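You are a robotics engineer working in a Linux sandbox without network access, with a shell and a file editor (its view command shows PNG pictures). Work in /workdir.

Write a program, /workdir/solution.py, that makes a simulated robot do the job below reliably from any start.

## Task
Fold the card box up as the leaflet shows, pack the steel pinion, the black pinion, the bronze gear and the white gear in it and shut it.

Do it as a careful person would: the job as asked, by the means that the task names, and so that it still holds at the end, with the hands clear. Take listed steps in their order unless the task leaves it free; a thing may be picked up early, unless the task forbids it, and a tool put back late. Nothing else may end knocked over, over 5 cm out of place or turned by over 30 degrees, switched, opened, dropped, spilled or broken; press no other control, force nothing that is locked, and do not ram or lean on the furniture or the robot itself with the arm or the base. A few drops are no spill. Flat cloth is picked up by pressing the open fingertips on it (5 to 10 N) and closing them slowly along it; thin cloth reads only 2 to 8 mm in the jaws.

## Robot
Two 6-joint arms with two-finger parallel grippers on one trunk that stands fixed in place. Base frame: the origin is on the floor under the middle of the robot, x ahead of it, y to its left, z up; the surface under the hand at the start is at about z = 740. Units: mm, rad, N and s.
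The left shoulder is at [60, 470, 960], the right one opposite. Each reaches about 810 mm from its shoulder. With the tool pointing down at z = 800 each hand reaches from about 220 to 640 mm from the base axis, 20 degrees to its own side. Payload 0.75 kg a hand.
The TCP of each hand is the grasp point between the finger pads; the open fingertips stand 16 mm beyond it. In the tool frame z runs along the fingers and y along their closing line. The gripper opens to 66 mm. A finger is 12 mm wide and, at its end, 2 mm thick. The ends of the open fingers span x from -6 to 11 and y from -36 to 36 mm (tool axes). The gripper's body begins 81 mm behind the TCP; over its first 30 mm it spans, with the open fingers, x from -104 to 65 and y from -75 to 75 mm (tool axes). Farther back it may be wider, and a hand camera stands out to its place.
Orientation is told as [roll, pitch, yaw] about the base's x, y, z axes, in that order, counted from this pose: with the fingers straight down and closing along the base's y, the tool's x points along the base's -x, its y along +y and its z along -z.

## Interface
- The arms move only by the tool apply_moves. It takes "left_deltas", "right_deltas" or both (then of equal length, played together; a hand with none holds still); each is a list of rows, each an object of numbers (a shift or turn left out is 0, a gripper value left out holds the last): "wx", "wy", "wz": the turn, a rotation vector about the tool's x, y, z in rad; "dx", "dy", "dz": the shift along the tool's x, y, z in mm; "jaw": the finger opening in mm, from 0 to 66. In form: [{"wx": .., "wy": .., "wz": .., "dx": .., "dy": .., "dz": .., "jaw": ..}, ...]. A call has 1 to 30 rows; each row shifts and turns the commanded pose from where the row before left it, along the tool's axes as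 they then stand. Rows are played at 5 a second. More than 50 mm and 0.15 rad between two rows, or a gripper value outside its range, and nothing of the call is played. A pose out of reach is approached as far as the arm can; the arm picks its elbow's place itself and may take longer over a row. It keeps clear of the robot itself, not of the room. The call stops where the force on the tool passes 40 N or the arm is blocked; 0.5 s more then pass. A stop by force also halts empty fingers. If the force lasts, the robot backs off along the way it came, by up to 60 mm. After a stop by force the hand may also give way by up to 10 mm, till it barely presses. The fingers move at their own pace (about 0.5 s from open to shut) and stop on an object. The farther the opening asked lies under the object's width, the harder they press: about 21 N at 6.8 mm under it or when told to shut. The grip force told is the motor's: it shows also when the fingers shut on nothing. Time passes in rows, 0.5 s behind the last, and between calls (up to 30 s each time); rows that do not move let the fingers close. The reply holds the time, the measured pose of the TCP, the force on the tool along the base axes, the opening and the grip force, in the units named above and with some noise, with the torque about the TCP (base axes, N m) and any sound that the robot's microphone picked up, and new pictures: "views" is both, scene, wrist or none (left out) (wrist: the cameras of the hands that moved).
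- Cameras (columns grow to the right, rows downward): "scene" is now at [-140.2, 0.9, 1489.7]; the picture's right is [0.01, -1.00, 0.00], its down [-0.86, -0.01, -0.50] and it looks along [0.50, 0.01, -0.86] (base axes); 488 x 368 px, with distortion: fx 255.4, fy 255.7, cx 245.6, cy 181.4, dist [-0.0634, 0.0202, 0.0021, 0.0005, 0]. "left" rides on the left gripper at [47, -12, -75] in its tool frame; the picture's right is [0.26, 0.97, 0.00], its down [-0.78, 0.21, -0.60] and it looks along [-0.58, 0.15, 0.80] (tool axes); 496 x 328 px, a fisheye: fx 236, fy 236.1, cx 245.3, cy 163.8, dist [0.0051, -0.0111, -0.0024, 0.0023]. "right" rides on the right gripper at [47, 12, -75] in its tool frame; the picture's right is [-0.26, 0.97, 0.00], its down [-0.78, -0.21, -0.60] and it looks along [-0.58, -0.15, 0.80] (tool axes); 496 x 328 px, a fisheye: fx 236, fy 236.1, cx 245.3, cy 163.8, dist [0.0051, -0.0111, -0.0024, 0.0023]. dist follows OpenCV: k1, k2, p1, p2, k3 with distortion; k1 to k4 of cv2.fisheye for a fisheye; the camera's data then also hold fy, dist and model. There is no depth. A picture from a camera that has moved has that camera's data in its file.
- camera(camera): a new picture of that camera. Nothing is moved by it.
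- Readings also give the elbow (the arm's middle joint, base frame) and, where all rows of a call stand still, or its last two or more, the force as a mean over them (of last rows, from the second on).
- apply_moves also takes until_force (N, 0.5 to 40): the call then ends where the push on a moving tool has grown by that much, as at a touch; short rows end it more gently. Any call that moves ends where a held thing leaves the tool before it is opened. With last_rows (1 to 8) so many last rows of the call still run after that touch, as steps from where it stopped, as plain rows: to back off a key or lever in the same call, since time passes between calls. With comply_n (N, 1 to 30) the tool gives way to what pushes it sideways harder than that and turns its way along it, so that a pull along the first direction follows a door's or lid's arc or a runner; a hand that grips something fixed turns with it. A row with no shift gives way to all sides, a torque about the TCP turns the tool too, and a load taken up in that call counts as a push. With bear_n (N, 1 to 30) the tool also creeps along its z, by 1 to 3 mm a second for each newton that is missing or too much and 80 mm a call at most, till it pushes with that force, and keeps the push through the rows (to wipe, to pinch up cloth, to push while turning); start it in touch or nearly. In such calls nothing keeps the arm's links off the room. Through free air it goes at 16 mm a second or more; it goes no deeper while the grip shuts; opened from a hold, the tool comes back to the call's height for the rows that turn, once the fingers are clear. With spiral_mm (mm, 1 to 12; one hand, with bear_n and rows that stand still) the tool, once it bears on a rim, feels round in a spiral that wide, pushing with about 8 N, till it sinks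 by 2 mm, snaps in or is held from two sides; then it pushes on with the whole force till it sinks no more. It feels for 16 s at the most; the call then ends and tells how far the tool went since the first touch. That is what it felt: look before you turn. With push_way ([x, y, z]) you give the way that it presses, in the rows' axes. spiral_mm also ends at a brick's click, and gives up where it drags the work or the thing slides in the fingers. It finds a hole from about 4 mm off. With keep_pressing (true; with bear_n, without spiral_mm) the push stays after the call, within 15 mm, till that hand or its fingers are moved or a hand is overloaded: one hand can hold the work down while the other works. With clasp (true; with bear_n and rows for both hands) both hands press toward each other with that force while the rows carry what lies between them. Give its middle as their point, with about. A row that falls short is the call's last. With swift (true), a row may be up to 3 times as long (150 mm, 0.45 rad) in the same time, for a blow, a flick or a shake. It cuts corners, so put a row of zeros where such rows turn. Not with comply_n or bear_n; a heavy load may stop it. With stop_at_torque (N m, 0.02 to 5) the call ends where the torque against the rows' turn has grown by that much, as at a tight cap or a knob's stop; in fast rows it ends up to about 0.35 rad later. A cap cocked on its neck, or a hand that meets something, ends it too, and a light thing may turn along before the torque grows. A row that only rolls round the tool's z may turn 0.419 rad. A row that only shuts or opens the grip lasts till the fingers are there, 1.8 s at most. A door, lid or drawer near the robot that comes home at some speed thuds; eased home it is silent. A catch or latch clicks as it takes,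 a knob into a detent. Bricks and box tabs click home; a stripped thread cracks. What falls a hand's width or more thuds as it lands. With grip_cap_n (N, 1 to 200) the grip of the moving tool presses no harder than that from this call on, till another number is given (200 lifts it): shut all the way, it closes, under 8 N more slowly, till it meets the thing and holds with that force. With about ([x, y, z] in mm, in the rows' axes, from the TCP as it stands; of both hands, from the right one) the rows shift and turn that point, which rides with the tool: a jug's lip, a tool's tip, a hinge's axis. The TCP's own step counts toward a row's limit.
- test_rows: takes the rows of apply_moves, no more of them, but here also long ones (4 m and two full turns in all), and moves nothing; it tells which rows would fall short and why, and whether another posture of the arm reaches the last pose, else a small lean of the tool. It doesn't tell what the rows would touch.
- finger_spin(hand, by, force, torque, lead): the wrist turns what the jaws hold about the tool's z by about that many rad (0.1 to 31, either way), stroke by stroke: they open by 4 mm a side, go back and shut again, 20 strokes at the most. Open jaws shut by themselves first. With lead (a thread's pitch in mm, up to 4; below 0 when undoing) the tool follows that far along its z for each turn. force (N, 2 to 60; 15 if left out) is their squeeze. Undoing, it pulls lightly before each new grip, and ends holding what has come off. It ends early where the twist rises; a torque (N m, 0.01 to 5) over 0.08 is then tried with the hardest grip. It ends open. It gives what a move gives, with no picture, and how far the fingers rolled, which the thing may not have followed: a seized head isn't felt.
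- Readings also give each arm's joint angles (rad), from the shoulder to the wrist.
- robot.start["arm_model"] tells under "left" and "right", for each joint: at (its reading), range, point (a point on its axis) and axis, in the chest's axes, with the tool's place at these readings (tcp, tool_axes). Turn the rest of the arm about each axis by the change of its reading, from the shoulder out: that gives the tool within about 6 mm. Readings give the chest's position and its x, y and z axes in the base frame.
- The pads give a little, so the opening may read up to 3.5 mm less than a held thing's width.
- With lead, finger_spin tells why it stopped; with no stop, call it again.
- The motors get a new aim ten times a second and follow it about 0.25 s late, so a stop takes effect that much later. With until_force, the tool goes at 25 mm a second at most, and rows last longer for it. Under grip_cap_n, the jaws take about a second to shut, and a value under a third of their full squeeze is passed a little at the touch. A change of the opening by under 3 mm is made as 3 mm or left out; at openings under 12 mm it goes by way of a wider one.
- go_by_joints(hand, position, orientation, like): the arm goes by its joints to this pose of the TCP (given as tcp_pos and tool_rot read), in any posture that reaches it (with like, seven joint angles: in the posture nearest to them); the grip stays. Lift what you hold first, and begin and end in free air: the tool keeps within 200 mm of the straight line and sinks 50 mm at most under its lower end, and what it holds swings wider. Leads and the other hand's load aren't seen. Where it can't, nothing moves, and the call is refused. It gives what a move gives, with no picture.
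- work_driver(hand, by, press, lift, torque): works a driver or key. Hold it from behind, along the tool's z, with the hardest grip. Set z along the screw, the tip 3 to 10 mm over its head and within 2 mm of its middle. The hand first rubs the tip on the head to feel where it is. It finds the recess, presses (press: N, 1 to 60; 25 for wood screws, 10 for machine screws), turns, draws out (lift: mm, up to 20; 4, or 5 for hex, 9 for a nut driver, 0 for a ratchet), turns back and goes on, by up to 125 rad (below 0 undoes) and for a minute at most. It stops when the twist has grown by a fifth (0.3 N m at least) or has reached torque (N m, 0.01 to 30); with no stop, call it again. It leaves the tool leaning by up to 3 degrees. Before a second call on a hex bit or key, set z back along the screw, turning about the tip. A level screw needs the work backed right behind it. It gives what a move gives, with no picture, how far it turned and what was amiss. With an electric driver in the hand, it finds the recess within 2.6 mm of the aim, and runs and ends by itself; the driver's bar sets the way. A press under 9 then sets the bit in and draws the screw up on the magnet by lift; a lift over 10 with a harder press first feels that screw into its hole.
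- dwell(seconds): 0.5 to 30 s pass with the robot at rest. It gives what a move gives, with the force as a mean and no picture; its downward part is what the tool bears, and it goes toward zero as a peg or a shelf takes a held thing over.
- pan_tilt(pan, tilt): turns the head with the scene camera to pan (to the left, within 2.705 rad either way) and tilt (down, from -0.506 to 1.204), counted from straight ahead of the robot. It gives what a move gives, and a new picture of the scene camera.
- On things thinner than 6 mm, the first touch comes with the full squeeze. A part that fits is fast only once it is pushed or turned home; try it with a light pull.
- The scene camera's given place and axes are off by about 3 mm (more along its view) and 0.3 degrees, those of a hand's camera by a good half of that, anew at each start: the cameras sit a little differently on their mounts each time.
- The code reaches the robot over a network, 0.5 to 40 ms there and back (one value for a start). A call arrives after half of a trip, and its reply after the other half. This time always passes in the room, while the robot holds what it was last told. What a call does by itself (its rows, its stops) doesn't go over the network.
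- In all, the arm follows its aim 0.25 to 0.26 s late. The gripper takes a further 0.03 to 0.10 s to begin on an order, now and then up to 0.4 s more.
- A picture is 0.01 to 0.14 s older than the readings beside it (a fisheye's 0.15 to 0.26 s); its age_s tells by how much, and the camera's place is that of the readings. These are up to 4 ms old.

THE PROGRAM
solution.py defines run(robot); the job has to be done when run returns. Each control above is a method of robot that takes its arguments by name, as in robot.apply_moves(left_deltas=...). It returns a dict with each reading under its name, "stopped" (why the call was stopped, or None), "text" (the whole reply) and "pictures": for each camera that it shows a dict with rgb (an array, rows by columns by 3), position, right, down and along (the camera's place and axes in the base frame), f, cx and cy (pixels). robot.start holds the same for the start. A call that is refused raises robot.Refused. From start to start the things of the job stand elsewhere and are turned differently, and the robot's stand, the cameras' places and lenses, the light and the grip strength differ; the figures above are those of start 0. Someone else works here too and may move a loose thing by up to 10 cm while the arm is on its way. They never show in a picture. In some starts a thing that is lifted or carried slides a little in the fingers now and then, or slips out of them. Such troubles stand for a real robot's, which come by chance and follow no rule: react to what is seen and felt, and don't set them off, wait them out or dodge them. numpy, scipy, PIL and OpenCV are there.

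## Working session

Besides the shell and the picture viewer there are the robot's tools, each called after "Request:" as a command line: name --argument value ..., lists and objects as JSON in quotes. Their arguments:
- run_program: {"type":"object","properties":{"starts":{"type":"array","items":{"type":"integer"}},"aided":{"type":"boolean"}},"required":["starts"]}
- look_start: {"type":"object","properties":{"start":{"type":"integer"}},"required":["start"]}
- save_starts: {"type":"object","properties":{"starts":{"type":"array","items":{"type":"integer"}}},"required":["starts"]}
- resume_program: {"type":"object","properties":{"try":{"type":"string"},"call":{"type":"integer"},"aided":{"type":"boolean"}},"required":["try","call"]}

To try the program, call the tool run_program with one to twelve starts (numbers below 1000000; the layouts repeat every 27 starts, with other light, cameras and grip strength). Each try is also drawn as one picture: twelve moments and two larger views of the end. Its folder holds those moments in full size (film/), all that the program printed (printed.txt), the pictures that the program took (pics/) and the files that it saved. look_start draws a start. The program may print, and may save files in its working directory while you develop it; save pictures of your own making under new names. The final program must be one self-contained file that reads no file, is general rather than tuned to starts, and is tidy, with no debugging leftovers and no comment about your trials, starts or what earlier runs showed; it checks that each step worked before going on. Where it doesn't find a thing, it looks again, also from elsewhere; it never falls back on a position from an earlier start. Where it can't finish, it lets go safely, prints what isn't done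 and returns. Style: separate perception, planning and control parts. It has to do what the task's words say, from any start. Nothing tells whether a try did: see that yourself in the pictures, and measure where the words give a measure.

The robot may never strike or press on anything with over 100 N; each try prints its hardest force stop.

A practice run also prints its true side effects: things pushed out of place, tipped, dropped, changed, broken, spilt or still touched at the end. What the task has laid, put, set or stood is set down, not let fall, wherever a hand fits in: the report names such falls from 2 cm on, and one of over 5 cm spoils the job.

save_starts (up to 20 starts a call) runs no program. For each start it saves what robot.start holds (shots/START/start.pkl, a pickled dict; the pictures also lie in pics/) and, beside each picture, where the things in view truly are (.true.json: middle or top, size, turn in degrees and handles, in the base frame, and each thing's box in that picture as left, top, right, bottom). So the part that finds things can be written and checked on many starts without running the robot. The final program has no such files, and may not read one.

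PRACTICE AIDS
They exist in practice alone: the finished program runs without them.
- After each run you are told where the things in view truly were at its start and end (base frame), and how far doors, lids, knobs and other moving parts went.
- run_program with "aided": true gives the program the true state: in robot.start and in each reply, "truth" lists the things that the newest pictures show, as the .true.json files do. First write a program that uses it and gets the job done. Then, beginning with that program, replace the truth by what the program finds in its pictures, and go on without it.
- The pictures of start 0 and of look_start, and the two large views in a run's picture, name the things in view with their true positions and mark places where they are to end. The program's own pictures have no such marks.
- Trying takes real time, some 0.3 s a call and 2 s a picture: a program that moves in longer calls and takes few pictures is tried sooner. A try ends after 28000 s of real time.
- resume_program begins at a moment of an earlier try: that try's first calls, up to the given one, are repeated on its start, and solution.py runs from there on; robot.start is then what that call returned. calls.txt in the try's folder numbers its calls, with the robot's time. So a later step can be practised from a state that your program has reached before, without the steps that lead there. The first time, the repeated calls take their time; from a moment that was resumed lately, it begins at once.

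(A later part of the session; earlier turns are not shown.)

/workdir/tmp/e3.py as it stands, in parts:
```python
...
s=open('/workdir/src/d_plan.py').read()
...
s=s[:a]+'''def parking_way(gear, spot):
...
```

```bash
cd /workdir; cat src/c_control.py; cat src/a_geometry.py
```

```text
# ----------------------------------------------------------------------------
# Control
# ----------------------------------------------------------------------------
# How far a joint's aim must lead it: against friction (rad), and against the arm's weight
# (rad for each m of the hand's lever).
FRICTION = vec(2.6, 19.0, 7.6, 2.0, 3.3, 2.8) / 1000
SAG = vec(0, 45, 14, 75, 25, 0) / 1000
STIFFNESS = vec(160, 300, 400, 85, 100, 80)  # N m per rad
HOLDING = 18.0  # a hand that stands and presses down this hard must not lose force to friction
OPEN = 66.0
FREE = np.zeros(3)


class Failure(Exception):
    """A try at a step went wrong."""


class Hopeless(Exception):
    """There is no use in trying again."""


class Step:
    """A point of a path: true tool pose, finger opening and the force to press with."""

    def __init__(self, pose=None, jaw=None, push=None):
        self.pose, self.jaw, self.push = pose, jaw, push


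class Arm:
    """One arm: its readings, its calibration and the pose that it is commanded to."""

    def __init__(self, hand, reply):
        self.hand = hand
        self.flaws = np.zeros(len(FLAWS))
        self.jaw = OPEN
        self.read(reply)
        self.halt()

    def read(self, reply):
        self.q = inverse(self.hand, read_pose(reply, self.hand))
        self.opening = reply[self.hand + "_opening"]
        self.force = np.array(reply[self.hand + "_ft_force"])

    @property
    def pose(self):
        return forward(self.hand, self.q, self.flaws)

    @property
    def target(self):
        return forward(self.hand, self.goal, self.flaws)

    def moved(self, shift):
        return frame(position=shift) @ self.target

    def joints_for(self, pose):
        ideal = pose
        for _ in range(3):
            q = inverse(self.hand, ideal) - self.flaws[:6]
            reached = forward(self.hand, q, self.flaws)
            ideal = pose @ np.linalg.inv(reached) @ forward(self.hand, q + self.flaws[:6])
        if q[2] < 0.27 or q[1] > 1.2 or not 0.1 < q[4] < 2.17 or max(abs(q[3]), abs(q[5])) > 3.02:
            raise Failure(f"the {self.hand} arm cannot reach {np.round(pose[:3, 3])}")
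        return q

    def aim_for(self, q, push):
        """The command that brings the joints to q against their friction and presses there."""
        before, way = self.goal + self.strain(self.push), np.linalg.norm(q - self.goal)
        self.bias *= np.exp(-way / 0.7)
        self.goal, self.push = q, push
        after = q + self.strain(push)
        if way < 1e-4 and push[2] < -HOLDING:
            before = q + self.strain(FREE)
        share = np.minimum(1, np.abs(after - before) / 0.003)
        self.lead += (np.sign(after - before) * FRICTION - self.lead) * share
        return forward(self.hand, after + self.lead + self.bias)

    def strain(self, push):
        """How far the joints give under the arm's weight and a push."""
        tip, hand = jacobian(self.hand, self.goal, (TIP * EZ, -110 * EZ)).transpose(1, 0, 2) / 1000
        return tip @ push / STIFFNESS + SAG * hand[:, 2]

    def row_to(self, aim, jaw):
        step = np.linalg.inv(self.aim) @ aim
        self.aim, self.jaw = aim, jaw
        values = [*step[:3, 3], *rotvec_of(step[:3, :3]), jaw]
        return dict(zip(("dx", "dy", "dz", "wx", "wy", "wz", "jaw"), map(float, values)))

    def settle(self):
        """Go on from where the tool has come to rest."""
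        self.goal = self.q.copy()

    def resync(self):
        """Go on from where the tool is, with the command as it stands."""
        self.settle()
        self.bias = inverse(self.hand, self.aim) - self.q - self.lead - self.strain(self.push)

    def halt(self):
        """At the start and after a stop the robot commands about what holds the arm where it is."""
        self.settle()
        self.push, self.lead, self.bias = np.zeros(3), np.zeros(6), np.zeros(6)
        self.aim = forward(self.hand, self.q + 0.8 * self.strain(FREE))
        self.anchored = False


class Rig:
    """Moves both arms along paths of true tool poses and takes pictures."""

    def __init__(self, robot):
        self.robot = robot
        self.reply = robot.start
        self.arms = {hand: Arm(hand, robot.start) for hand in HANDS}
        self.mounts = {name: np.eye(4) for name in CAMERAS}
        self.gains = {}
        self.clicks = 0

    def take(self, reply):
        self.reply = reply
        self.clicks += reply["text"].partition("heard:")[2].partition("\n")[0].count("click")
        for arm in self.arms.values():
            arm.read(reply)

    def play(self, paths, speed=150.0, rest=0, together=False):
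        """Run {hand: [pose or Step, ...]} and so many rows at rest; fails if the arms are stopped.

        With `together` the hands reach each of their steps at the same time.
        """
        legs = {hand: self._legs(hand, path, speed) for hand, path in paths.items()}
        if together:
            counts = np.max([[leg[2] for leg in way] for way in legs.values()], 0)
            legs = {hand: [(a, b, n) for (a, b, _), n in zip(way, counts)] for hand, way in legs.items()}
        tracks = {hand: self._track(hand, way) for hand, way in legs.items()}
        count = max(map(len, tracks.values())) + rest
        for track in tracks.values():
            track += track[-1:] * (count - len(track))
        rows = {hand: [] for hand in paths}
        for k in range(count):
            moves = {}
            for hand, track in tracks.items():
                arm, (q, jaw, push) = self.arms[hand], track[k]
                moves[hand] = (arm.aim, arm.aim_for(q, push), jaw)
            parts = int(np.max([np.divide(distance(a, b), (48, 0.145))
                                for a, b, _ in moves.values()])) + 1
            for hand, (a, b, jaw) in moves.items():
                rows[hand] += [self.arms[hand].row_to(blend(a, b, (i + 1) / parts), jaw)
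                               for i in range(parts)]
            if max(map(len, rows.values())) > 26 or k == count - 1:
                self._send(rows)
                rows = {hand: [] for hand in paths}

    def _legs(self, hand, path, speed):
        """A path as (from, to, number of rows), with what its steps leave out filled in."""
        arm = self.arms[hand]
        legs, last = [], Step(arm.target, arm.jaw, arm.push)
        for step in path:
            step = step if isinstance(step, Step) else Step(step)
            step = Step(last.pose if step.pose is None else step.pose,
                        last.jaw if step.jaw is None else step.jaw,
                        last.push if step.push is None else np.asarray(step.push, float))
            shift, swing = distance(last.pose, step.pose)
            size = max(shift, swing * 280, 2 * np.linalg.norm(step.push - last.push))
            legs.append((last, step, max(1, int(np.ceil(size * 5 / speed - 0.01)))))
            last = step
        return legs

    def _track(self, hand, legs):
        """Rows of (joints, jaw, push) along straight lines."""
        return [(self.arms[hand].joints_for(blend(a.pose, b.pose, share)),
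                 a.jaw + share * (b.jaw - a.jaw), a.push + share * (b.push - a.push))
                for a, b, count in legs for share in np.arange(1, count + 1) / count]

    def _send(self, rows):
        self.take(self.robot.apply_moves(**{hand + "_deltas": r for hand, r in rows.items()}))
        if self.reply["stopped"] or "out of reach" in self.reply["text"]:
            for hand in HANDS if self.reply["stopped"] else rows:
                self.arms[hand].halt()
            raise Failure(self.reply["stopped"] or "a pose was out of reach")

    def go(self, paths, speed=250.0, within=None):
        """Move through free air, then correct until the fingertips are within so many mm."""
        self.play(paths, speed, rest=1 if within else 0)
        goals = {hand: self.arms[hand].target for hand in paths}
        for _ in range(4 if within else 0):
            off = {}
            for hand, goal in goals.items():
                arm = self.arms[hand]
                if np.linalg.norm(apply(arm.pose, EZ * TIP) - apply(goal, EZ * TIP)) > within:
                    chance = 0.35 * (arm.goal - arm.q)  # this much of a miss will not repeat
                    arm.resync()
                    arm.bias -= chance
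                    off[hand] = [goal]
            if not off:
                break
            self.play(off, speed, rest=1)

    def touch(self, paths, force=6.0):
        """End the paths just over a surface and settle the fingertips on it."""
        self.play({hand: path + [Step(push=-force * EZ)] for hand, path in paths.items()}, 60, rest=1)
        for hand in paths:
            self.arms[hand].settle()

    def wait(self, seconds, **pushes):
        """Keep still, with the commands in the middle of the joints' friction so that nothing creeps."""
        rows = {}
        for hand, arm in self.arms.items():
            arm.lead, arm.push = np.zeros(6), pushes.get(hand, arm.push)
            rows[hand] = [arm.row_to(arm.aim_for(arm.goal, arm.push), arm.jaw)]
        self._send(rows)
        self.take(self.robot.dwell(seconds=seconds))

    def anchor(self, hand):
        """In free air, give the arm's command outright; rows only tell how it changes."""
        arm = self.arms[hand]
        if not arm.anchored:
            angles = Rotation.from_matrix(arm.aim[:3, :3] @ TOOL_DOWN.T).as_euler("xyz")
            self.take(self.robot.go_by_joints(hand=hand, position=arm.aim[:3, 3].tolist(),
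                                              orientation=angles.tolist(),
                                              like=list(self.reply[hand + "_joint angles"])))
            arm.anchored = True

    def turn_head(self, pan, tilt):
        self.take(self.robot.pan_tilt(pan=pan, tilt=tilt))

    def calibrate(self, mounts, flaws):
        self.mounts = mounts
        for hand, arm in self.arms.items():
            arm.flaws = flaws[hand]

    def picture(self, name, path=None):
        """A view; a hand first goes along a path and comes to rest, as its pictures lag."""
        if path:
            self.play({name: path}, 300, rest=3)
        data = self.robot.camera(camera=name)["pictures"][name]
        if name not in self.gains:
            self.gains[name] = red_gain(data["rgb"])
        view = View(data, self.gains[name], name, self.arms[name].q if name in HANDS else None)
        view.pose = view.pose_for(self.mounts, {hand: arm.flaws for hand, arm in self.arms.items()})
        return view
"""Fold a die-cut mailer box, pack four gears in it and shut it.

Parts: geometry (arm, camera and box models), perception, control, plan.
Units are mm and rad; crease angles and tool leans are given in degrees.
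"""
from itertools import product

import cv2
import numpy as np
from scipy.ndimage import map_coordinates
from scipy.spatial import cKDTree
from scipy.spatial.transform import Rotation

# ----------------------------------------------------------------------------
# Geometry
# ----------------------------------------------------------------------------
HANDS = ("left", "right")
CAMERAS = ("scene", *HANDS)
TABLE = 740.0
CARD = 2.9
TIP, TIP_X = 16.0, 4.5
EX, EY, EZ = np.eye(3)
TOOL_DOWN = np.diag([-1.0, 1.0, -1.0])
FLANGE = np.array([[0.0, 0, 1], [0, 1, 0], [-1, 0, 0]])


def vec(*values):
    return np.array(values, float)


def unit(v):
    v = np.asarray(v, float)
    return v / np.linalg.norm(v, axis=-1, keepdims=True)


def turn(rotvec):
    return cv2.Rodrigues(np.asarray(rotvec, float))[0]


def rotvec_of(matrix):
    return Rotation.from_matrix(matrix).as_rotvec()


def frame(rotation=np.eye(3), position=(0, 0, 0)):
    pose = np.eye(4)
    pose[:3, :3], pose[:3, 3] = rotation, position
    return pose


def apply(pose, points):
    return np.asarray(points, float) @ pose[:3, :3].T + pose[:3, 3]


def table_frame(x, y, yaw):
    return frame(turn(EZ * yaw), (x, y, TABLE))


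def blend(a, b, share):
    swing = rotvec_of(a[:3, :3].T @ b[:3, :3])
    return frame(a[:3, :3] @ turn(swing * share), a[:3, 3] + share * (b[:3, 3] - a[:3, 3]))


def distance(a, b):
    """Shift and turn between two poses."""
    return (np.linalg.norm(a[:3, 3] - b[:3, 3]),
            np.linalg.norm(rotvec_of(a[:3, :3].T @ b[:3, :3])))


def side_of(hand):
    return 1.0 if hand == "left" else -1.0


def shoulder(hand):
    return vec(60, 470 * side_of(hand), 960)


def forward(hand, q, flaws=np.zeros(15)):
    """Tool pose for the six joint angles. An arm's flaws are the errors of its joint zeros (6),
    its shoulder's place (3) and tilt (2) and its links' lengths and sideways set (4)."""
    sign = -side_of(hand)
    q = q + flaws[:6]
    upper, fore, wrist, aside = flaws[11:]
    r = turn((*flaws[9:11], 0)) @ turn(EZ * sign * q[0]) @ turn(EY * q[1])
    p = shoulder(hand) + flaws[6:9] + r @ vec(59.5, aside, 300 + upper)
    r = r @ turn(EY * (q[2] - np.pi / 2))
    p = p + (300 + fore) * r[:, 0]
    r = r @ turn(EX * sign * q[3]) @ turn(EY * q[4]) @ turn(EX * sign * q[5])
    return frame(r @ FLANGE, p + (200 + wrist) * r[:, 0])


def jacobian(hand, q, points):
    """How points of the tool (tool axes) move with each joint, in mm per rad."""
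    here = apply(forward(hand, q), points)
    return np.array([apply(forward(hand, q + 1e-4 * e), points) - here for e in np.eye(6)]) / 1e-4


def inverse(hand, pose):
    """Joint angles (elbow up) for a tool pose; the arm is stretched if it is too far."""
    sign = -side_of(hand)
    wrist = pose[:3, 3] - 200 * pose[:3, 2] - shoulder(hand)
    azimuth, out = np.arctan2(wrist[1], wrist[0]), np.hypot(wrist[0], wrist[1])
    upper, span = np.hypot(59.5, 300), np.linalg.norm(wrist)
    bend = np.arccos(min(1.0, (upper ** 2 + span ** 2 - 300 ** 2) / (2 * upper * span)))
    rise = np.arctan2(wrist[2], out) + bend
    fore = np.arctan2(wrist[2] - upper * np.sin(rise), out - upper * np.cos(rise))
    q1 = np.arctan2(300, 59.5) - rise
    m = (turn(EZ * azimuth) @ turn(-EY * fore)).T @ pose[:3, :3] @ FLANGE.T
    return vec(sign * azimuth, q1, np.pi / 2 - fore - q1, sign * np.arctan2(m[1, 0], -m[2, 0]),
               np.arccos(np.clip(m[0, 0], -1, 1)), sign * np.arctan2(m[0, 1], m[0, 2]))


def read_pose(reply, hand):
    rotation = Rotation.from_euler("xyz", reply[hand + "_tool_rot"]).as_matrix()
    return frame(rotation @ TOOL_DOWN, reply[hand + "_tcp_pos"])


def attitude(heading, lean_x=0.0, lean_y=0.0):
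    """Tool axes: fingers down, the hand camera looking toward `heading` (0 is +x), then
    leant so that the fingers point toward +x by lean_x and toward +y by lean_y (degrees)."""
    lean = np.radians(vec(lean_y, -lean_x, 0))
    return turn(lean) @ turn(EZ * np.radians(heading)) @ TOOL_DOWN


def tip_pose(point, rotation, across=0.0):
    """Tool pose that puts the middle between the fingertips, or a place `across` it along
    the closing line, at a point."""
    return frame(rotation, np.asarray(point, float) - rotation @ vec(TIP_X, across, TIP))


class Camera:
    """A picture with its lens model and its pose in the base frame."""

    def __init__(self, data):
        u, _, vt = np.linalg.svd(np.array([data["right"], data["down"], data["along"]], float).T)
        self.pose = frame(u @ vt, data["position"])
        self.focal = vec(data["f"], data.get("fy", data["f"]))
        self.centre = vec(data["cx"], data["cy"])
        self.dist = np.asarray(data.get("dist", np.zeros(5)), float)
        self.fisheye = data.get("model") == "fisheye"
        self.rgb = data["rgb"]

    def _distort(self, ab):
        k, r2 = self.dist, (ab ** 2).sum(-1, keepdims=True)
        a, b = ab[..., :1], ab[..., 1:]
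        skew = np.concatenate([2 * k[2] * a * b + k[3] * (r2 + 2 * a * a),
                               k[2] * (r2 + 2 * b * b) + 2 * k[3] * a * b], -1)
        return ab * (1 + r2 * (k[0] + r2 * (k[1] + r2 * k[4]))) + skew

    def _stretch(self, angle):
        k, a2 = self.dist, angle ** 2
        return 1 + a2 * (k[0] + a2 * (k[1] + a2 * (k[2] + a2 * k[3])))

    def project(self, points, pose=None):
        pose = self.pose if pose is None else pose
        local = (np.asarray(points, float) - pose[:3, 3]) @ pose[:3, :3]
        if self.fisheye:
            out = np.maximum(np.linalg.norm(local[..., :2], axis=-1, keepdims=True), 1e-9)
            angle = np.arctan2(out, local[..., 2:])
            flat = local[..., :2] / out * angle * self._stretch(np.minimum(angle, 1.5))
        else:
            flat = self._distort(np.clip(local[..., :2] / np.maximum(local[..., 2:], 1), -2, 2))
        return flat * self.focal + self.centre


def mirrored(half):
    return half + [(-x, y) for x, y in reversed(half)]


def blank_panels():
    """name: (parent, point on the crease, crease axis, outline) in the flat blank.

    The box frame lies on the table under the middle of the floor panel, with y toward the lid.
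    """
    panels = {
        "floor": (None, None, None, mirrored([(81.5, 81.5), (81.5, -81.5)])),
        "front": ("floor", (0, -81.5), -EX, mirrored([(82.5, -81.5), (82.5, -134.7)])),
        "rim": ("front", (0, -134.7), -EX, mirrored([(78.7, -134.7), (78.7, -141.4)])),
        "inner": ("rim", (0, -141.4), -EX, mirrored(
            [(78.5, -141.4), (76.3, -193), (61, -193), (60, -196), (29, -196), (28, -193)])),
        "back": ("floor", (0, 81.5), EX, mirrored([(81.5, 134.6), (81.5, 81.5)])),
        "lid": ("back", (0, 134.6), EX, mirrored([(78, 287.4), (78, 134.6)])),
        "flap": ("lid", (0, 287.4), EX, mirrored([(60.6, 331.5), (72.6, 287.4)])),
    }
    wing = [(77, 279.4), (122, 263.6), (122, 190), (117, 179), (111.7, 169), (105.5, 159.3),
            (99.5, 152), (92.6, 146), (85.7, 141.7), (77, 139.5)]
    ear = [(84.5, 78.2), (84.5, 138.2), (122.2, 138.2), (132.7, 119), (132.7, 78.2)]
    for name, s in (("far", 1), ("near", -1)):
        side = [(81.5 * s, 78.2), (134.7 * s, 78.2), (134.7 * s, -78.2), (81.5 * s, -78.2)]
        panels[name + " side"] = ("floor", (81.5 * s, 0), -s * EY, side)
        panels[name + " wing"] = ("lid", (77 * s, 0), -s * EY, [(s * x, y) for x, y in wing])
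        for end, e in (("back", 1), ("front", -1)):
            panels[f"{name} {end} ear"] = (name + " side", (0, 78.2 * e), e * EX,
                                           [(s * x, e * y) for x, y in ear])
    return panels


PANELS = blank_panels()


class Box:
    """Where the box lies and how far each crease is folded."""

    def __init__(self, place, angles=None):
        self.place = np.array(place, float)
        self.angles = {name: 0.0 for name in PANELS if name != "floor"}
        self.angles.update(angles or {})

    @property
    def pose(self):
        return table_frame(*self.place)

    def folded(self, angles):
        return Box(self.place, {**self.angles, **angles})

    def panel_frames(self):
        """For each panel, the map from the flat blank to the box frame."""
        frames = {"floor": np.eye(4)}
        for name, (parent, point, axis, _) in PANELS.items():
            if parent:
                pivot, r = vec(*point, CARD / 2), turn(axis * np.radians(self.angles[name]))
                frames[name] = frames[parent] @ frame(r, pivot - r @ pivot)
        return frames
```

```bash
cd /workdir; sed -n 338,394p src/e_job.py; cat dev/dbg.py; cat dev/full.py; cat dev/inject4.py; cat tmp/lockstat.py; cat build.py; cat lg.sh; head -5 runs/084_start1054/calls.txt | cut -c1-400; ls runs/084_start1054/pics | wc -l
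```

```text
        rotation = gear_attitude(hand, self.box.place[:2], PACK_LEAN)
        if not reaches(hand, gear, rotation, 0):
            return self.park(gear)
        self.tried.append(gear)
        slot = free_slot(SLOTS[hand], self.packed)
        gear = self.pick(hand, gear, rotation)
        self.carry(hand, rotation, packing_way(self.box, hand, gear, slot), CARD)
        self.packed.append(slot)

    def reseat(self, index):
        """Move a gear in the tray to the nearest slot, so that the others have room."""
        spot, others = self.packed[index], self.packed[:index] + self.packed[index + 1:]
        slot = free_slot(sorted(SLOTS["right"], key=lambda slot: np.linalg.norm(slot - spot)), others)
        rotation = gear_attitude("right", self.box.place[:2], PACK_LEAN)
        self.tried.append(self.on_table(spot))
        gear = self.pick("right", self.on_table(spot), rotation, CARD, 36)
        self.carry("right", rotation, [(gear, LOW + CARD), (self.on_table(slot), LOW + CARD)], CARD)
        self.packed[index] = slot

    # Leaflet steps 2 and 3: side walls and ears

    def set_down(self, foot, out, rotation, force):
        """Set the right hand's outer fingertip on the table, open, at a point of the box frame."""
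        def finger(height):
            return at(self.box, foot + height * EZ, rotation, out, OPEN)

        self.rig.go({"right": [finger(45), finger(15)]}, 200, 2)
        self.rig.touch({"right": [finger(5)]}, force)

    def pry(self, hinge, out, width, rotation, upto):
        """Raise a flat panel by friction on its edge until it keeps a gap. The left fingers
        rest on the floor and first slide the card against the right fingertip. Gives where
        the panel's hinge has been felt to be."""
        rig, box, holder = self.rig, self.box, self.rig.arms["left"]

        def finger(point, push=None):
            return at(box, point, rotation, out, OPEN, push)

        def on_edge(rise, down=0.0):
            angle = np.degrees(np.arcsin(rise / width))
            along, way = swung(out, angle)
            return finger(hinge + (width - 1.5) * along, min(angle / 5, 5) * way - 13 * along - down * EZ)

        self.set_down(hinge + (width + 6) * out, out, rotation, 10)
        way = box.pose[:3, :3] @ out
        rig.play({"left": [Step(holder.moved(11 * way), push=4 * way - 7 * EZ)]}, 30, rest=1)
        holder.settle()
        hinge = self.tip("right", out) - width * out
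        rig.play({"right": [on_edge(0, 10)], "left": [Step(push=9 * way - 25 * EZ)]}, 50, rest=1)
        for rise in (2, 5, 9, 13, *np.arange(15, width - 3, 2.0)):
            rig.play({"right": [on_edge(rise)]}, 20)
            reach = self.tip("right", out) - hinge
            if np.hypot(reach @ out, reach[2]) < width - 15:
                raise Failure("the finger slipped off the edge")
            if reach[2] > width * np.sin(np.radians(upto)):
                break
        rig.wait(6)
# ---- dev helpers
import pickle, json, os, time, sys, traceback
np.set_printoptions(precision=1, suppress=True, linewidth=200)
TRUE_NAMES={'front':'front wall','rim':'wall top','inner':'inner wall','back':'back wall','lid':'lid','flap':'lid flap','far side':'right side','near side':'left side','far wing':'right lid wing','near wing':'left lid wing','far back ear':'right back ear','near back ear':'left back ear','far front ear':'right front ear','near front ear':'left front ear'}
SHORT={'front':'Fr','rim':'Rim','inner':'In','back':'Bk','lid':'Lid','flap':'Fl','far side':'fS','near side':'nS','far wing':'fW','near wing':'nW','far back ear':'fB','near back ear':'nB','far front ear':'fF','near front ear':'nF'}
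GEARS=('steel pinion','black pinion','bronze gear','white gear')
DRY=False
def ints(v): return '('+','.join('%.0f'%x for x in v).replace('-0,','0,').replace('-0)','0)')+')'
class Spy:
    """counts calls, keeps the truth, writes log.txt"""
    def __init__(s, robot, n=0):
        s.r=robot; s.n=n; s.start=robot.start; s.Refused=robot.Refused; s.truth={}; s.fresh=set(); s.note(robot.start); s.job=None
        s.f=open('log.txt','w'); s.last={}; s.pics=0; s.joints=[]; s.gauge=np.eye(4)
    def log(s,*a): print(*a,file=s.f,flush=True)
    def note(s, r):
        s.t=r.get('t',getattr(s,'t',0))
        if 'truth' in r:
            s.fresh=set()
            for t in r['truth']: s.truth[t['name']]=t; s.fresh.add(t['name'])
    def where(s):
        f=sys._getframe(2); o=[]
        while f:
            if isinstance(f.f_locals.get('self'),Job) and f.f_code.co_name not in('attempt','do','fold','<lambda>'): o.append('%s:%d'%(f.f_code.co_name,f.f_lineno))
            f=f.f_back
        return '<'.join(o[:2])
    def true_box(s):
        return s.gauge@table_frame(*s.place())
    def __getattr__(s, name):
        f=getattr(s.r,name)
        def g(**k):
            w=s.where(); r=f(**k); s.n+=1; s.note(r); job=s.job
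            extra=[l for l in r['text'].split('\n') if not l.startswith(('t:','left_','right_','chest','head','truth','stops so far','left joints allow','right joints allow'))] if name!='camera' else []
            if name=='camera': s.pics+=1; name_='pic %s'%k['camera']
            else: name_=name if name!='apply_moves' else ''
            o='#%d %s %s'%(s.n,w,name_)
            P=s.true_box() if 'card box' in s.truth else job.box.pose if job.box is not None else np.eye(4)
            for h in HANDS:
                a=job.rig.arms[h]
                if h+'_deltas' in k or (name=='dwell' and a.pose[2,3]<TABLE+160):
                    q=inverse(h,read_pose(r,h)); inv=np.linalg.inv(P); t=apply(inv@forward(h,q,a.flaws),(TIP_X,0,TIP)); g=apply(inv@a.target,(TIP_X,0,TIP))
                    o+=' %s%s e%s F%s j%.0f'%(h[0].upper(),ints(t),ints(t-g),ints(r[h+'_ft_force']),r[h+'_opening'])
                    s.joints.append(dict(n=s.n,hand=h,name=name,where=w,q=q,before=a.q.copy(),cmd=inverse(h,a.aim),goal=a.goal.copy(),lead=a.lead.copy(),bias=a.bias.copy(),push=a.push.copy(),rows=len(k.get(h+'_deltas',[])),force=r[h+'_ft_force']))
            print(o,s.changes(),' | '.join(extra)[:130],file=s.f,flush=True)
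            return r
        return g
    def angles(s):
        return {k:s.truth['card box '+v]['now'] for k,v in TRUE_NAMES.items() if 'card box '+v in s.truth}
    def place(s):
        t=s.truth['card box']; c=np.array(t['centre'][:2]); yaw=np.radians(t['yaw'])
        A=[(0,0)];B=[c]
        for n,p in (('front wall',(0,-81.5)),('back wall',(0,81.5)),('left side',(-81.5,0)),('right side',(81.5,0))):
            if 'card box '+n in s.fresh: A.append(p); B.append(s.truth['card box '+n]['pivot'][:2])
        if len(A)>2:
            A=np.array(A,float);B=np.array(B,float);a,b=A-A.mean(0),B-B.mean(0); yaw=np.arctan2((a[:,0]*b[:,1]-a[:,1]*b[:,0]).sum(),(a*b).sum())
            c=B.mean(0)-turn(EZ*yaw)[:2,:2]@A.mean(0)
        return vec(*c,yaw)
    def state(s):
        if 'card box' not in s.truth: return {}
        t=s.truth['card box']; p=s.place()
        o={'box':(p[0],p[1],np.degrees(p[2]),t.get('tilt',0))}
        o.update({SHORT[k]:(v,) for k,v in s.angles().items()})
        o.update({g[:2]:(*s.truth[g]['centre'],s.truth[g].get('tilt',0)) for g in GEARS if g in s.truth})
        return o
    def changes(s):
        o=[]
        for k,v in s.state().items():
            if k not in s.last or np.abs(np.subtract(v,s.last[k])).max()>=1.5: s.last[k]=v; o.append(k+(ints(v) if len(v)>1 else '=%.0f'%v))
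        return ' '.join(o)
class Traced(Job):
    def __init__(s,robot):
        super().__init__(robot); robot.job=s; s.spy=robot; s.counts={}
    def save(s,name):
        d={k:v for k,v in s.__dict__.items() if k not in('rig','spy','scene','box','counts')}
        pickle.dump(dict(n=s.spy.n,job=d,box=(s.box.place,s.box.angles),arms={h:dict(a.__dict__) for h,a in s.rig.arms.items()},
            rig={k:v for k,v in s.rig.__dict__.items() if k not in('robot','arms','reply') and not callable(v)},truth=s.spy.truth,gauge=s.spy.gauge),open('state_%03d.pkl'%s.spy.n,'wb'))
        s.spy.log('== %d t%.0f %s'%(s.spy.n,s.spy.t,name))
    def load(s,st):
        s.__dict__.update(st['job']); s.box=Box(*st['box']); s.rig.__dict__.update(st['rig']); s.spy.truth={**st['truth'],**s.spy.truth}; s.spy.gauge=st['gauge']
        for h,a in s.rig.arms.items(): a.anchored=True; a.__dict__.update(st['arms'][h])
        [s.__dict__.setdefault(k,v) for k,v in (('packed',[]),('tried',[]),('pressed',True))]
    def attempt(s,name,action,done,*a,**k):
        def traced():
            s.save(name); s.counts[name]=s.counts.get(name,0)+1
            if name==STOP_AT or s.counts[name]>(MOST+5 if 'gears' in name else MOST): raise KeyboardInterrupt
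            try: action()
            except Failure as e: s.spy.log('!! ',e); raise
        super().attempt(name,traced,done,*a,**k)
    def look(s,unsure=None):
        before=s.box; shots=[]; pic=s.rig.picture; err=None
        s.rig.picture=lambda *a,**k:(shots.append(pic(*a,**k)),seen.update({n:s.spy.truth[n] for n in s.spy.fresh}),shots[-1])[2]; seen={}
        try: super().look(unsure)
        except Hopeless as e: err=e
        finally: del s.rig.picture
        true=s.spy.angles(); fresh={k:v for k,v in true.items() if 'card box '+TRUE_NAMES[k] in seen}; b=s.box; o='   LOOK (%.0f,%.0f,%.1f)'%(*b.place[:2],np.degrees(b.place[2])); place=None
        if true:
            if (s.spy.gauge==np.eye(4)).all(): s.spy.gauge=b.pose@np.linalg.inv(table_frame(*s.spy.place())); o+=' gauge%s'%ints(10*(b.place-s.spy.place())*(1,1,57))
            T=s.spy.true_box(); place=vec(*T[:2,3],np.arctan2(T[1,0],T[0,0])); d=b.place-place; o+=' err(%.1f,%.1f,%.1f)'%(*d[:2],np.degrees(d[2]))
        s.spy.log(o,' '.join('%s=%.0f%s'%(SHORT[k],v,'[%+.0f%s]'%(v-true[k],'' if k in fresh else '?') if k in true and abs(v-true[k])>3 else '') for k,v in b.angles.items() if abs(v)>0.5 or abs(true.get(k,0))>3),err or '')
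        gears={g:apply(s.spy.gauge,s.spy.truth[g]['centre']) for g in GEARS if g in s.spy.truth}
        pickle.dump(dict(views=[{k:v for k,v in x.__dict__.items() if k in('pose','focal','centre','dist','fisheye','rgb','name','q','given')} for x in shots],gains=s.rig.gains,before=(before.place,before.angles),unsure=unsure,place=place,true=true,fresh=list(fresh),gears=gears,doing=s.doing),open('look_%03d.pkl'%s.spy.n,'wb'))
        if USE_TRUTH: s.box=Box(place if np.abs(d*(1,1,100)).max()>3 else b.place,{**before.angles,**(unsure or {}),**fresh})
        elif err: raise err
USE_TRUTH=False
STOP_AT=None; MOST=3
def script(job):
    if STATE: job.look(); job.fold(); job.pack(); job.close()
    else: job.do()
def run(robot):
    st=min([pickle.load(open(f,'rb')) for f in STATE],key=lambda st:sum(np.abs(st['arms'][h]['q']-inverse(h,read_pose(robot.start,h))).sum() for h in HANDS)) if STATE else None
    spy=Spy(robot,st['n'] if st else 0); job=Traced(spy); t0=time.time()
    if st: job.load(st)
    try: script(job); print('DONE')
    except KeyboardInterrupt: print('stopped at',job.doing)
    except (Failure,Hopeless,robot.Refused) as e: print('Not done:',job.doing,e); job.give_up()
    except Exception: print(traceback.format_exc()[-500:].replace('^',''))
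    spy.log('end'); pickle.dump(spy.joints,open('joints.pkl','wb'))
    try: job.save('end')
    except Exception as e: print('no end state',repr(e)[:80])
    print('calls',spy.n,'pics',spy.pics,'t %.0f real %.0f'%(spy.t,time.time()-t0),{k.split(' ',1)[1]:v for k,v in job.counts.items() if v>1})

def hand_cloud(jaw):
    P=[]
    def box(x0,x1,y0,y1,z0,z1,s=8):
        g=[np.linspace(a,b,max(2,int(abs(b-a)/s)+1)) for a,b in((x0,x1),(y0,y1),(z0,z1))]
        G=np.stack(np.meshgrid(*g,indexing='ij'),-1); m=np.zeros(G.shape[:3],bool); m[[0,-1]]=1; m[:,[0,-1]]=1; m[:,:,[0,-1]]=1; P.append(G[m])
    for z in np.linspace(16,-75,24):
        x0=np.interp(-z,[-16,52],[0,-30]); x1=np.interp(-z,[-16,52],[9,28]); yi=np.interp(-z,[-16,55],[0,5]); yo=np.interp(-z,[-16,30,55],[2,21,25])
        for s in (1,-1): box(x0,x1,s*(jaw/2+yi),s*(jaw/2+yo),z,z,6)
    box(-30,20,-76,76,-75,-125); box(-104,-45,-25,25,-88,-132); box(38,62,-25,25,-71,-92); box(-35,35,-35,35,-125,-230); box(-70,-30,-20,20,-110,-140)
    return np.vstack(P)

# a weak first pull on the inner wall
MOST=5
FULL=PULL; FIRST=[True]
def draw_in_(job):
    global PULL
    if FIRST[0]:
        FIRST[0]=False; k=(0.45,0.55,0.65,0.75)[int(abs(job.box.place[0])*1000)%4]; job.spy.log('INJECT weak pull',k); print('weak',k)
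        PULL=[(y,l,f*k,u) for y,l,f,u in FULL]
    try: Job.draw_in(job)
    finally: PULL=FULL
Traced.draw_in=draw_in_
import glob,re,sys
for d in sorted(sum((glob.glob('/workdir/runs/'+p) for p in sys.argv[1:]),[])):
    try: L=open(d+'/log.txt').read().split('\n')
    except: continue
    st={}; out=[]; on=False
    for l in L:
        for kk,v in re.findall(r'\b(Fr|Rim|In|fS|nS|fF|nF)=(-?\d+)',l if l.startswith('#') else ''): st[kk]=int(v)
        if l.startswith('==') : 
            on='locking' in l
            if on: out.append('| S%d/%d F%d/%d'%(st.get('nS',0),st.get('fS',0),st.get('nF',0),st.get('fF',0))); k=0
        if on and l.startswith('#'):
            m=re.search(r'R\((-?\d+),(-?\d+),(-?\d+)\) e\S+ F\((\S+)\)',l)
            w=l.split()[1].split(':')[0]
            if w in('roll_front','lock_front'):
                k+=1
                if k in(2,3): out.append('%d/%d/%d y%s z%s'%(st['Fr'],st['Rim'],st['In'],m[2],m[3]) if m else '-')
                if 'click' in l: out.append('click@%d'%k)
                if k==9: out.append('-> %d/%d/%d z%s'%(st['Fr'],st['Rim'],st['In'],m[3]) if m else '-')
    if out: print(d.split('/')[-1],' '.join(out))
#!/usr/bin/env python3
# build.py [exp.py [state.pkl ...]] : concatenates src (+ dev helpers and an experiment) into solution.py
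import sys,glob,base64,pickle,os
s=''.join(open(f).read() for f in sorted(glob.glob('/workdir/src/*.py')))
if len(sys.argv)>1:
    s+='\n\n'+open('/workdir/dev/dbg.py').read()
    s+='\nSTATE=%r\n'%[os.path.abspath(f) for f in sys.argv[2:]]
    s+=open(sys.argv[1]).read()
compile(s,'solution.py','exec'); open('/workdir/solution.py','w').write(s)
#!/bin/bash
# lg.sh run from to : compact log between call numbers
awk -v a=$2 -v b=$3 '/^#/{n=substr($1,2)+0} n>=a&&n<=b' runs/$1*/log.txt | sed -E 's/(left|right) joints allow a turn about the tool.s z of: \[[^]]*\]( \| )?//g; s/<[a-z_]+:[0-9]+//; s/the commanded pose is now.*//; s/ +$//' | grep -v "pic scene$" | cut -c1-190
1 4.0 s apply_moves
2 4.7 s go_by_joints
3 5.4 s go_by_joints
4 6.5 s pan_tilt
5 6.5 s camera
156
```

```bash
cd /workdir; for r in 1046 1054; do ls runs/084_start$r/pics/*.png | xargs -n1 basename | tr '\n' ' '; echo; done; python3 tmp/lockstat.py '06[3-9]_*' '07*' '08*' | cut -c1-220
```

```text
000_left.png 000_right.png 000_scene.png 004_scene.png 005_scene.png 007_left.png 010_left.png 012_left.png 015_left.png 017_left.png 020_left.png 022_left.png 025_left.png 027_left.png 030_left.png 034_right.png 036_right.png 039_right.png 041_right.png 044_right.png 046_right.png 049_right.png 051_right.png 054_right.png 056_right.png 059_scene.png 060_scene.png 061_scene.png 064_left.png 082_scene.png 084_right.png 100_scene.png 102_left.png 120_scene.png 122_right.png 139_scene.png 141_scene.png 151_scene.png 154_scene.png 197_scene.png 199_left.png 203_scene.png 213_scene.png 216_scene.png 255_scene.png 257_right.png 260_scene.png 269_scene.png 271_scene.png 310_scene.png 312_right.png 315_scene.png 324_scene.png 326_scene.png 365_scene.png 367_left.png 370_scene.png 409_scene.png 411_scene.png 429_scene.png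 431_right.png 434_scene.png 454_scene.png 456_right.png 459_scene.png 480_scene.png 482_right.png 485_scene.png 503_scene.png 505_right.png 508_scene.png 529_scene.png 531_right.png 534_scene.png 553_scene.png 555_right.png 
000_left.png 000_right.png 000_scene.png 005_scene.png 006_scene.png 008_left.png 011_left.png 013_left.png 016_left.png 018_left.png 021_left.png 023_left.png 026_left.png 028_left.png 031_left.png 035_right.png 037_right.png 040_right.png 042_right.png 045_right.png 047_right.png 050_right.png 052_right.png 055_right.png 057_right.png 060_scene.png 061_scene.png 062_scene.png 065_left.png 083_scene.png 085_left.png 103_scene.png 105_right.png 123_scene.png 125_left.png 143_scene.png 145_scene.png 155_scene.png 157_scene.png 167_scene.png 170_scene.png 210_scene.png 212_left.png 215_scene.png 225_scene.png 228_scene.png 265_scene.png 267_right.png 270_scene.png 279_scene.png 281_scene.png 320_scene.png 322_right.png 325_scene.png 334_scene.png 336_scene.png 375_scene.png 377_left.png 380_scene.png 425_scene.png 427_scene.png 445_scene.png 447_right.png 450_scene.png 472_scene.png 474_right.png 477_scene.png 500_scene.png 502_right.png 505_scene.png 526_scene.png 528_right.png 531_scene.png 552_scene.png 554_right.png 557_scene.png 578_scene.png 580_right.png 
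063_start1 | S83/88 F87/86
063_start11 | S87/87 F86/86
063_start14 | S88/89 F87/87
063_start20 | S85/88 F87/86
063_start24 | S88/86 F87/87
063_start3 | S86/88 F87/88
063_start5 | S90/86 F87/86
063_start8 | S84/88 F87/86
065_start0 | S86/88 F87/86 90/98/47 y-78 z9 90/81/98 y-100 z10 click@3 -> 90/86/93 z58
065_start115 | S84/89 F87/86 90/97/45 y-77 z10 90/80/99 y-99 z12 click@3 -> 90/91/88 z56
065_start144 | S85/89 F87/87 90/98/45 y-77 z11 90/80/99 y-99 z12 click@3 -> 90/87/92 z58
065_start172 | S86/87 F87/86 90/98/47 y-77 z10 90/80/99 y-100 z11 click@3 -> 90/90/90 z59
065_start201 | S85/89 F87/86 90/98/44 y-77 z11 90/80/99 y-101 z12 click@3 -> 90/92/88 z57
065_start229 | S87/85 F87/85 90/98/47 y-79 z10 90/81/99 y-101 z11 click@3 -> 90/86/93 z58
065_start258 | S85/88 F87/86 90/97/44 y-77 z11 90/80/99 y-100 z13 click@3 -> 90/91/88 z56
065_start286 | S85/89 F87/87 90/97/47 y-78 z9 90/80/99 y-100 z11 click@3 -> 90/86/93 z57
065_start29 | S84/87 F87/86 90/97/44 y-78 z11 90/80/99 y-99 z12 click@3 -> 90/87/92 z57
065_start314 | S87/87 F87/87 90/98/47 y-80 z9 90/81/98 y-102 z10 click@3 -> 90/92/87 z55
065_start58 | S84/86 F87/86 90/98/45 y-78 z10 90/80/99 y-100 z11 click@3 -> 90/90/89 z56
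065_start87 | S86/87 F88/86 90/98/42 y-75 z9 90/80/99 y-99 z11 click@3 -> 90/93/87 z56
066_start11 | S86/86 F86/86 90/97/48 y-80 z10 90/80/99 y-103 z10 click@3 -> 90/80/99 z57
066_start115 | S87/86 F87/86 90/98/45 y-79 z11 90/80/99 y-102 z12 click@3 -> 90/80/99 z68
066_start18 | S85/89 F87/87 89/97/47 y-76 z8 89/80/99 y-99 z11 -> 89/80/99 z64 click@10
066_start19 | S86/88 F87/86 90/98/46 y-78 z11 90/81/99 y-102 z12 click@3 -> 90/92/88 z58
066_start21 | S85/89 F87/86 90/98/45 y-77 z11 90/81/98 y-100 z10 click@3 -> 90/92/88 z57
066_start22 | S85/88 F87/86 90/98/44 y-77 z9 90/80/99 y-100 z10 click@3 -> 90/80/99 z57
066_start229 | S86/85 F87/86 90/98/43 y-77 z12 90/80/99 y-100 z12 click@3 -> 90/93/86 z56
066_start23 | S86/88 F87/87 90/98/42 y-76 z12 90/80/99 y-98 z13 click@3 -> 90/83/96 z59
066_start25 | S88/87 F87/86 90/98/45 y-78 z11 90/80/99 y-101 z10 click@3 -> 90/80/99 z58
066_start26 | S87/87 F87/86 90/98/47 y-79 z9 90/80/99 y-101 z10 click@3 -> 90/80/99 z58
066_start286 | S84/88 F87/86 90/98/45 y-78 z9 90/80/99 y-101 z10 click@3 -> 90/91/89 z56
066_start8 | S88/87 F87/86 90/98/46 y-78 z8 90/80/99 y-101 z10 click@3 -> 90/89/90 z56
067_start172 | S85/88 F87/86 90/98/44 y-76 z13 90/80/99 y-99 z14 click@3 -> 90/91/88 z59
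067_start22 | S86/85 F87/86 90/98/42 y-79 z13 90/80/99 y-104 z13 click@3 -> 90/91/88 z56
067_start229 | S85/88 F87/86 90/98/43 y-76 z11 90/80/99 y-99 z14 click@3 -> 90/90/89 z57
067_start30 | S92/89 F88/87 90/98/47 y-78 z8 90/80/99 y-100 z10 click@3 -> 90/85/94 z57
067_start32 | S90/87 F87/87 90/98/46 y-77 z9 90/80/99 y-100 z10 click@3 -> 90/80/99 z59
067_start41 | S84/86 F87/86 90/98/47 y-79 z9 90/81/98 y-101 z11 click@3 -> 90/90/89 z56
067_start47 | S85/88 F87/86 90/98/46 y-79 z10 90/80/99 y-102 z12 click@3 -> 90/91/88 z56
067_start51 | S84/89 F87/86 90/98/46 y-77 z11 90/80/99 y-99 z13 click@3 -> 90/91/88 z57
067_start55 | S86/88 F87/86 90/97/45 y-77 z12 90/80/99 y-101 z13 click@3 -> 90/90/89 z56
067_start63 | S85/88 F87/86 89/97/46 y-76 z8 89/80/99 y-97 z10 click@3 -> 89/92/87 z58
067_start77 | S84/88 F88/86 90/98/46 y-78 z11 90/80/99 y-99 z12 click@3 -> 90/88/92 z58
067_start8 | S89/87 F87/86 90/97/45 y-79 z12 90/80/99 y-101 z12 click@3 -> 90/92/87 z56
069_start335 | S87/90 F87/87 90/98/49 y-79 z8 | S90/90 F88/87 73/75/39 y-92 z43 86/53/89 y-77 z8 click@4 -> 90/80/99 z67
069_start336 | S84/89 F87/86 90/98/45 y-77 z11 90/81/98 y-99 z12 click@3 -> 90/92/87 z56
069_start337 | S84/89 F87/86 90/98/44 y-78 z12 90/80/99 y-101 z12 click@3 -> 90/92/87 z57
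069_start338 | S85/88 F87/86 90/98/46 y-78 z9 90/80/99 y-101 z11 click@3 -> 90/90/90 z56
069_start339 | S88/90 F87/87 90/98/46 y-78 z9 90/81/98 y-99 z10 click@3 -> 90/81/98 z65
069_start340 | S88/88 F87/87 90/98/45 y-75 z8 | S90/90 F87/87 70/77/36 y-90 z43 52/53/38 y-79 z7 -> 27/53/38 z55 | S92/78 F87/83 26/46/42 y-92 z13 36/46/42 y-86 z7 -> 26/53/42 z53 | S90/79 F85/83
069_start341 | S85/90 F87/87 90/98/44 y-76 z9 | S90/90 F88/87 68/81/31 y-92 z42 52/53/31 y-76 z7 -> 27/53/31 z67 | S92/81 F88/84 29/53/31 y-93 z20 40/53/31 y-83 z5 -> 26/53/31 z65 | S92/80 F88/84
069_start342 | S85/90 F87/86 90/98/47 y-79 z11 90/80/99 y-101 z13 click@3 -> 90/86/93 z59
069_start343 | S85/88 F87/86 90/97/49 y-79 z7 90/80/99 y-103 z7 click@3 -> 90/84/95 z57
069_start344 | S89/88 F87/86 90/98/47 y-80 z11 90/80/99 y-104 z12 click@3 -> 90/84/95 z58
069_start345 | S87/86 F86/86 90/98/48 y-79 z9 90/80/99 y-100 z11 click@3 -> 90/91/88 z57
069_start63 | S89/88 F87/86 90/98/46 y-79 z13 | S89/90 F87/87 67/81/32 y-93 z44 52/53/29 y-80 z8 | S92/78 F87/80 27/48/32 y-95 z22 37/48/32 y-85 z8 -> 23/53/32 z30 | S90/78 F87/82
070_start340 | S89/89 F87/86 90/98/48 y-80 z11 | S89/89 F87/87 87/87/32 y-71 z40 89/96/54 y-82 z8 click@4 -> 90/80/99 z58
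070_start341 | S84/88 F87/87 90/98/44 y-77 z11 | S90/90 F88/87 90/86/28 y-69 z39 88/97/46 y-77 z10 click@4 -> 88/91/88 z56
070_start345 | S86/85 F87/86 90/97/46 y-77 z10 | S90/90 F87/87 90/85/32 y-70 z39 88/97/49 y-78 z8 click@4 -> 90/92/88 z57
070_start346 | S85/88 F87/86 90/98/48 y-81 z10 | S90/90 F88/87 90/84/30 y-71 z40 90/97/50 y-81 z9 click@8 -> 90/91/88 z58
070_start347 | S84/90 F87/86 90/98/46 y-77 z10 | S90/90 F88/87 90/87/30 y-68 z38 88/97/48 y-76 z8 click@4 -> 90/91/88 z57
070_start348 | S85/89 F87/87 90/98/46 y-77 z8 | S90/89 F88/87 89/88/30 y-69 z38 89/97/49 y-78 z8 click@4 -> 89/81/98 z67
072_start1002 | S88/87 F87/86 90/98/48 y-80 z9 90/80/99 y-101 z11 click@3 -> 90/93/86 z56
072_start1003 | S88/86 F86/86 90/98/45 y-78 z12 90/80/99 y-100 z12 click@3 -> 90/91/88 z56
072_start1005 | S87/86 F87/86 90/98/44 y-78 z14 90/81/98 y-99 z14 click@3 -> 90/91/88 z58
072_start1010 | S83/86 F86/86 90/98/49 y-82 z12 90/80/99 y-103 z13 click@3 -> 90/90/89 z56
076_start1007 | S86/84 F87/86 90/98/46 y-79 z11 90/80/99 y-102 z12 click@3 -> 90/92/87 z57
076_start1016 | S85/84 F87/86 88/97/48 y-78 z10 88/79/100 y-101 z12 click@6 -> 88/91/88 z57
076_start1019 | S87/88 F87/87 90/98/44 y-78 z10 90/80/99 y-101 z10 click@3 -> 90/92/87 z56
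076_start30 | S86/87 F87/86 90/98/45 y-77 z10 90/80/99 y-100 z11 click@3 -> 90/91/88 z56
078_start1016 | S87/88 F87/87 90/98/47 y-77 z9 90/81/98 y-98 z10 click@3 -> 90/81/98 z59
078_start1033 | S83/88 F86/87 90/98/47 y-79 z10 90/80/99 y-102 z10 click@3 -> 90/91/88 z56
081_start1033 | S90/90 F90/90 90/70/108 y-80 z8 90/75/104 y-76 z65 click@4
082_start1001 | S85/90 F87/87 90/98/44 y-78 z11 50/57/53 y-78 z65 | S90/90 F89/89 80/54/73 y-80 z32 87/72/75 y-79 z8 click@5
082_start1006 | S88/85 F87/86 90/98/46 y-78 z10 90/70/107 y-78 z65 | S90/90 F90/90 90/70/107 y-82 z6 90/76/102 y-79 z65 click@4
082_start1007 | S88/87 F87/86 90/97/47 y-79 z10 49/59/52 y-79 z65 | S90/90 F87/87 79/54/71 y-79 z33 87/73/74 y-80 z9 click@5
082_start1010 | S85/87 F87/87 90/97/48 y-80 z11 52/53/60 y-77 z66 | S90/90 F87/87 86/49/92 y-84 z22 86/67/81 y-79 z8 click@5
082_start1016 | S86/90 F87/87 90/98/46 y-78 z11 52/59/55 y-76 z63 -> 49/60/61 z58 | S90/90 F88/87 80/50/78 y-78 z32 87/71/76 y-79 z7 click@5
082_start1017 | S88/88 F87/86 90/97/44 y-76 z11 50/59/50 y-76 z66 | S90/90 F87/87 81/54/75 y-81 z30 87/75/71 y-78 z7 click@7 -> 90/85/95 z56
082_start1019 | S87/88 F87/86 90/98/43 y-77 z11 52/59/50 y-75 z67 | S90/90 F89/89 79/52/73 y-80 z32 87/74/71 y-79 z9 click@7 -> 90/90/89 z56
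082_start1033 | S85/88 F86/86 90/98/45 y-78 z10 52/60/51 y-78 z65 | S90/90 F88/88 80/53/74 y-82 z32 87/74/74 y-79 z8 click@6 -> 90/91/88 z56
```

```bash
cd /workdir; cat > tmp/v1.py <<'E'
import cv2,numpy as np
def crop(r,n):
    im=cv2.imread('/workdir/runs/084_start%d/pics/%s.png'%(r,n))
    if 'scene' in n: im=cv2.resize(im[130:240,150:315],(495,330),interpolation=cv2.INTER_CUBIC)
    else: im=cv2.resize(im,(495,330))
    cv2.putText(im,'%d %s'%(r,n),(3,14),0,0.5,(0,255,255),1); return im
rows=[[crop(1046,n) for n in ('409_scene','429_scene','431_right')],[crop(1046,n) for n in ('456_right','482_right','505_right')],
[crop(1054,n) for n in ('425_scene','445_scene','447_right')],[crop(1054,n) for n in ('474_right','502_right','528_right')]]
cv2.imwrite('/workdir/tmp/m1.png',np.vstack([np.hstack(r) for r in rows]))
E
python3 tmp/v1.py; sed -n '385,432p' runs/084_start1046/calls.txt | tr '\n' ';'; echo; sed -n '375,450p' runs/084_start1054/calls.txt | tr '\n' ';'
```

```text
385 717.6 s apply_moves;386 719.0 s apply_moves;387 723.7 s apply_moves;388 725.1 s apply_moves;389 729.6 s apply_moves;390 729.6 s camera;391 735.5 s apply_moves;392 735.6 s camera;393 739.9 s apply_moves;394 745.8 s apply_moves;395 745.8 s camera;396 747.2 s apply_moves;397 748.3 s apply_moves;398 749.4 s apply_moves;399 752.6 s apply_moves;400 758.6 s apply_moves;401 760.1 s apply_moves;402 765.0 s apply_moves;403 767.5 s apply_moves;404 772.5 s apply_moves;405 773.4 s apply_moves;406 774.5 s apply_moves;407 775.9 s apply_moves;408 777.2 s apply_moves;409 778.5 s apply_moves;410 779.9 s apply_moves;411 784.6 s apply_moves;412 785.9 s apply_moves;413 790.5 s apply_moves;414 790.5 s camera;415 796.3 s apply_moves;416 796.3 s camera;417 800.7 s apply_moves;418 806.0 s apply_moves;419 806.1 s camera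;420 807.4 s apply_moves;421 808.5 s apply_moves;422 809.7 s apply_moves;423 812.8 s apply_moves;424 818.8 s apply_moves;425 820.8 s apply_moves;426 825.6 s apply_moves;427 828.1 s apply_moves;428 833.1 s apply_moves;429 834.0 s apply_moves;430 835.0 s apply_moves;431 836.1 s apply_moves;432 837.4 s apply_moves;
375 677.2 s apply_moves;376 678.1 s apply_moves;377 679.2 s apply_moves;378 681.6 s apply_moves;379 684.3 s apply_moves;380 686.6 s apply_moves;381 687.4 s apply_moves;382 692.9 s dwell;383 694.6 s apply_moves;384 695.7 s apply_moves;385 700.0 s apply_moves;386 701.4 s apply_moves;387 705.9 s apply_moves;388 705.9 s camera;389 711.2 s apply_moves;390 711.2 s camera;391 712.5 s apply_moves;392 713.6 s apply_moves;393 714.8 s apply_moves;394 717.6 s apply_moves;395 722.8 s apply_moves;396 727.5 s apply_moves;397 730.1 s apply_moves;398 735.0 s apply_moves;399 736.1 s apply_moves;400 737.5 s apply_moves;401 738.8 s apply_moves;402 740.1 s apply_moves;403 741.4 s apply_moves;404 746.1 s apply_moves;405 747.5 s apply_moves;406 752.0 s apply_moves;407 752.0 s camera;408 757.9 s apply_moves;409 757.9 s camera;410 762.2 s apply_moves;411 768.0 s apply_moves;412 768.0 s camera;413 769.4 s apply_moves;414 770.5 s apply_moves;415 771.6 s apply_moves;416 774.5 s apply_moves;417 780.5 s apply_moves;418 782.7 s apply_moves;419 787.4 s apply_moves;420 790.0 s apply_moves;421 794.9 s apply_moves;422 795.8 s apply_moves;423 796.8 s apply_moves;424 797.7 s apply_moves;425 798.8 s apply_moves;426 800.1 s apply_moves;427 801.4 s apply_moves;428 802.7 s apply_moves;429 804.1 s apply_moves;430 808.4 s apply_moves;431 809.7 s apply_moves;432 814.3 s apply_moves;433 814.3 s camera;434 820.1 s apply_moves;435 820.1 s camera;436 824.5 s apply_moves;437 830.2 s apply_moves;438 830.2 s camera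;439 831.5 s apply_moves;440 832.6 s apply_moves;441 833.7 s apply_moves;442 836.7 s apply_moves;443 842.7 s apply_moves;444 844.4 s apply_moves;445 849.2 s apply_moves;446 851.7 s apply_moves;447 856.6 s apply_moves;448 857.6 s apply_moves;449 858.5 s apply_moves;450 859.4 s apply_moves;
```

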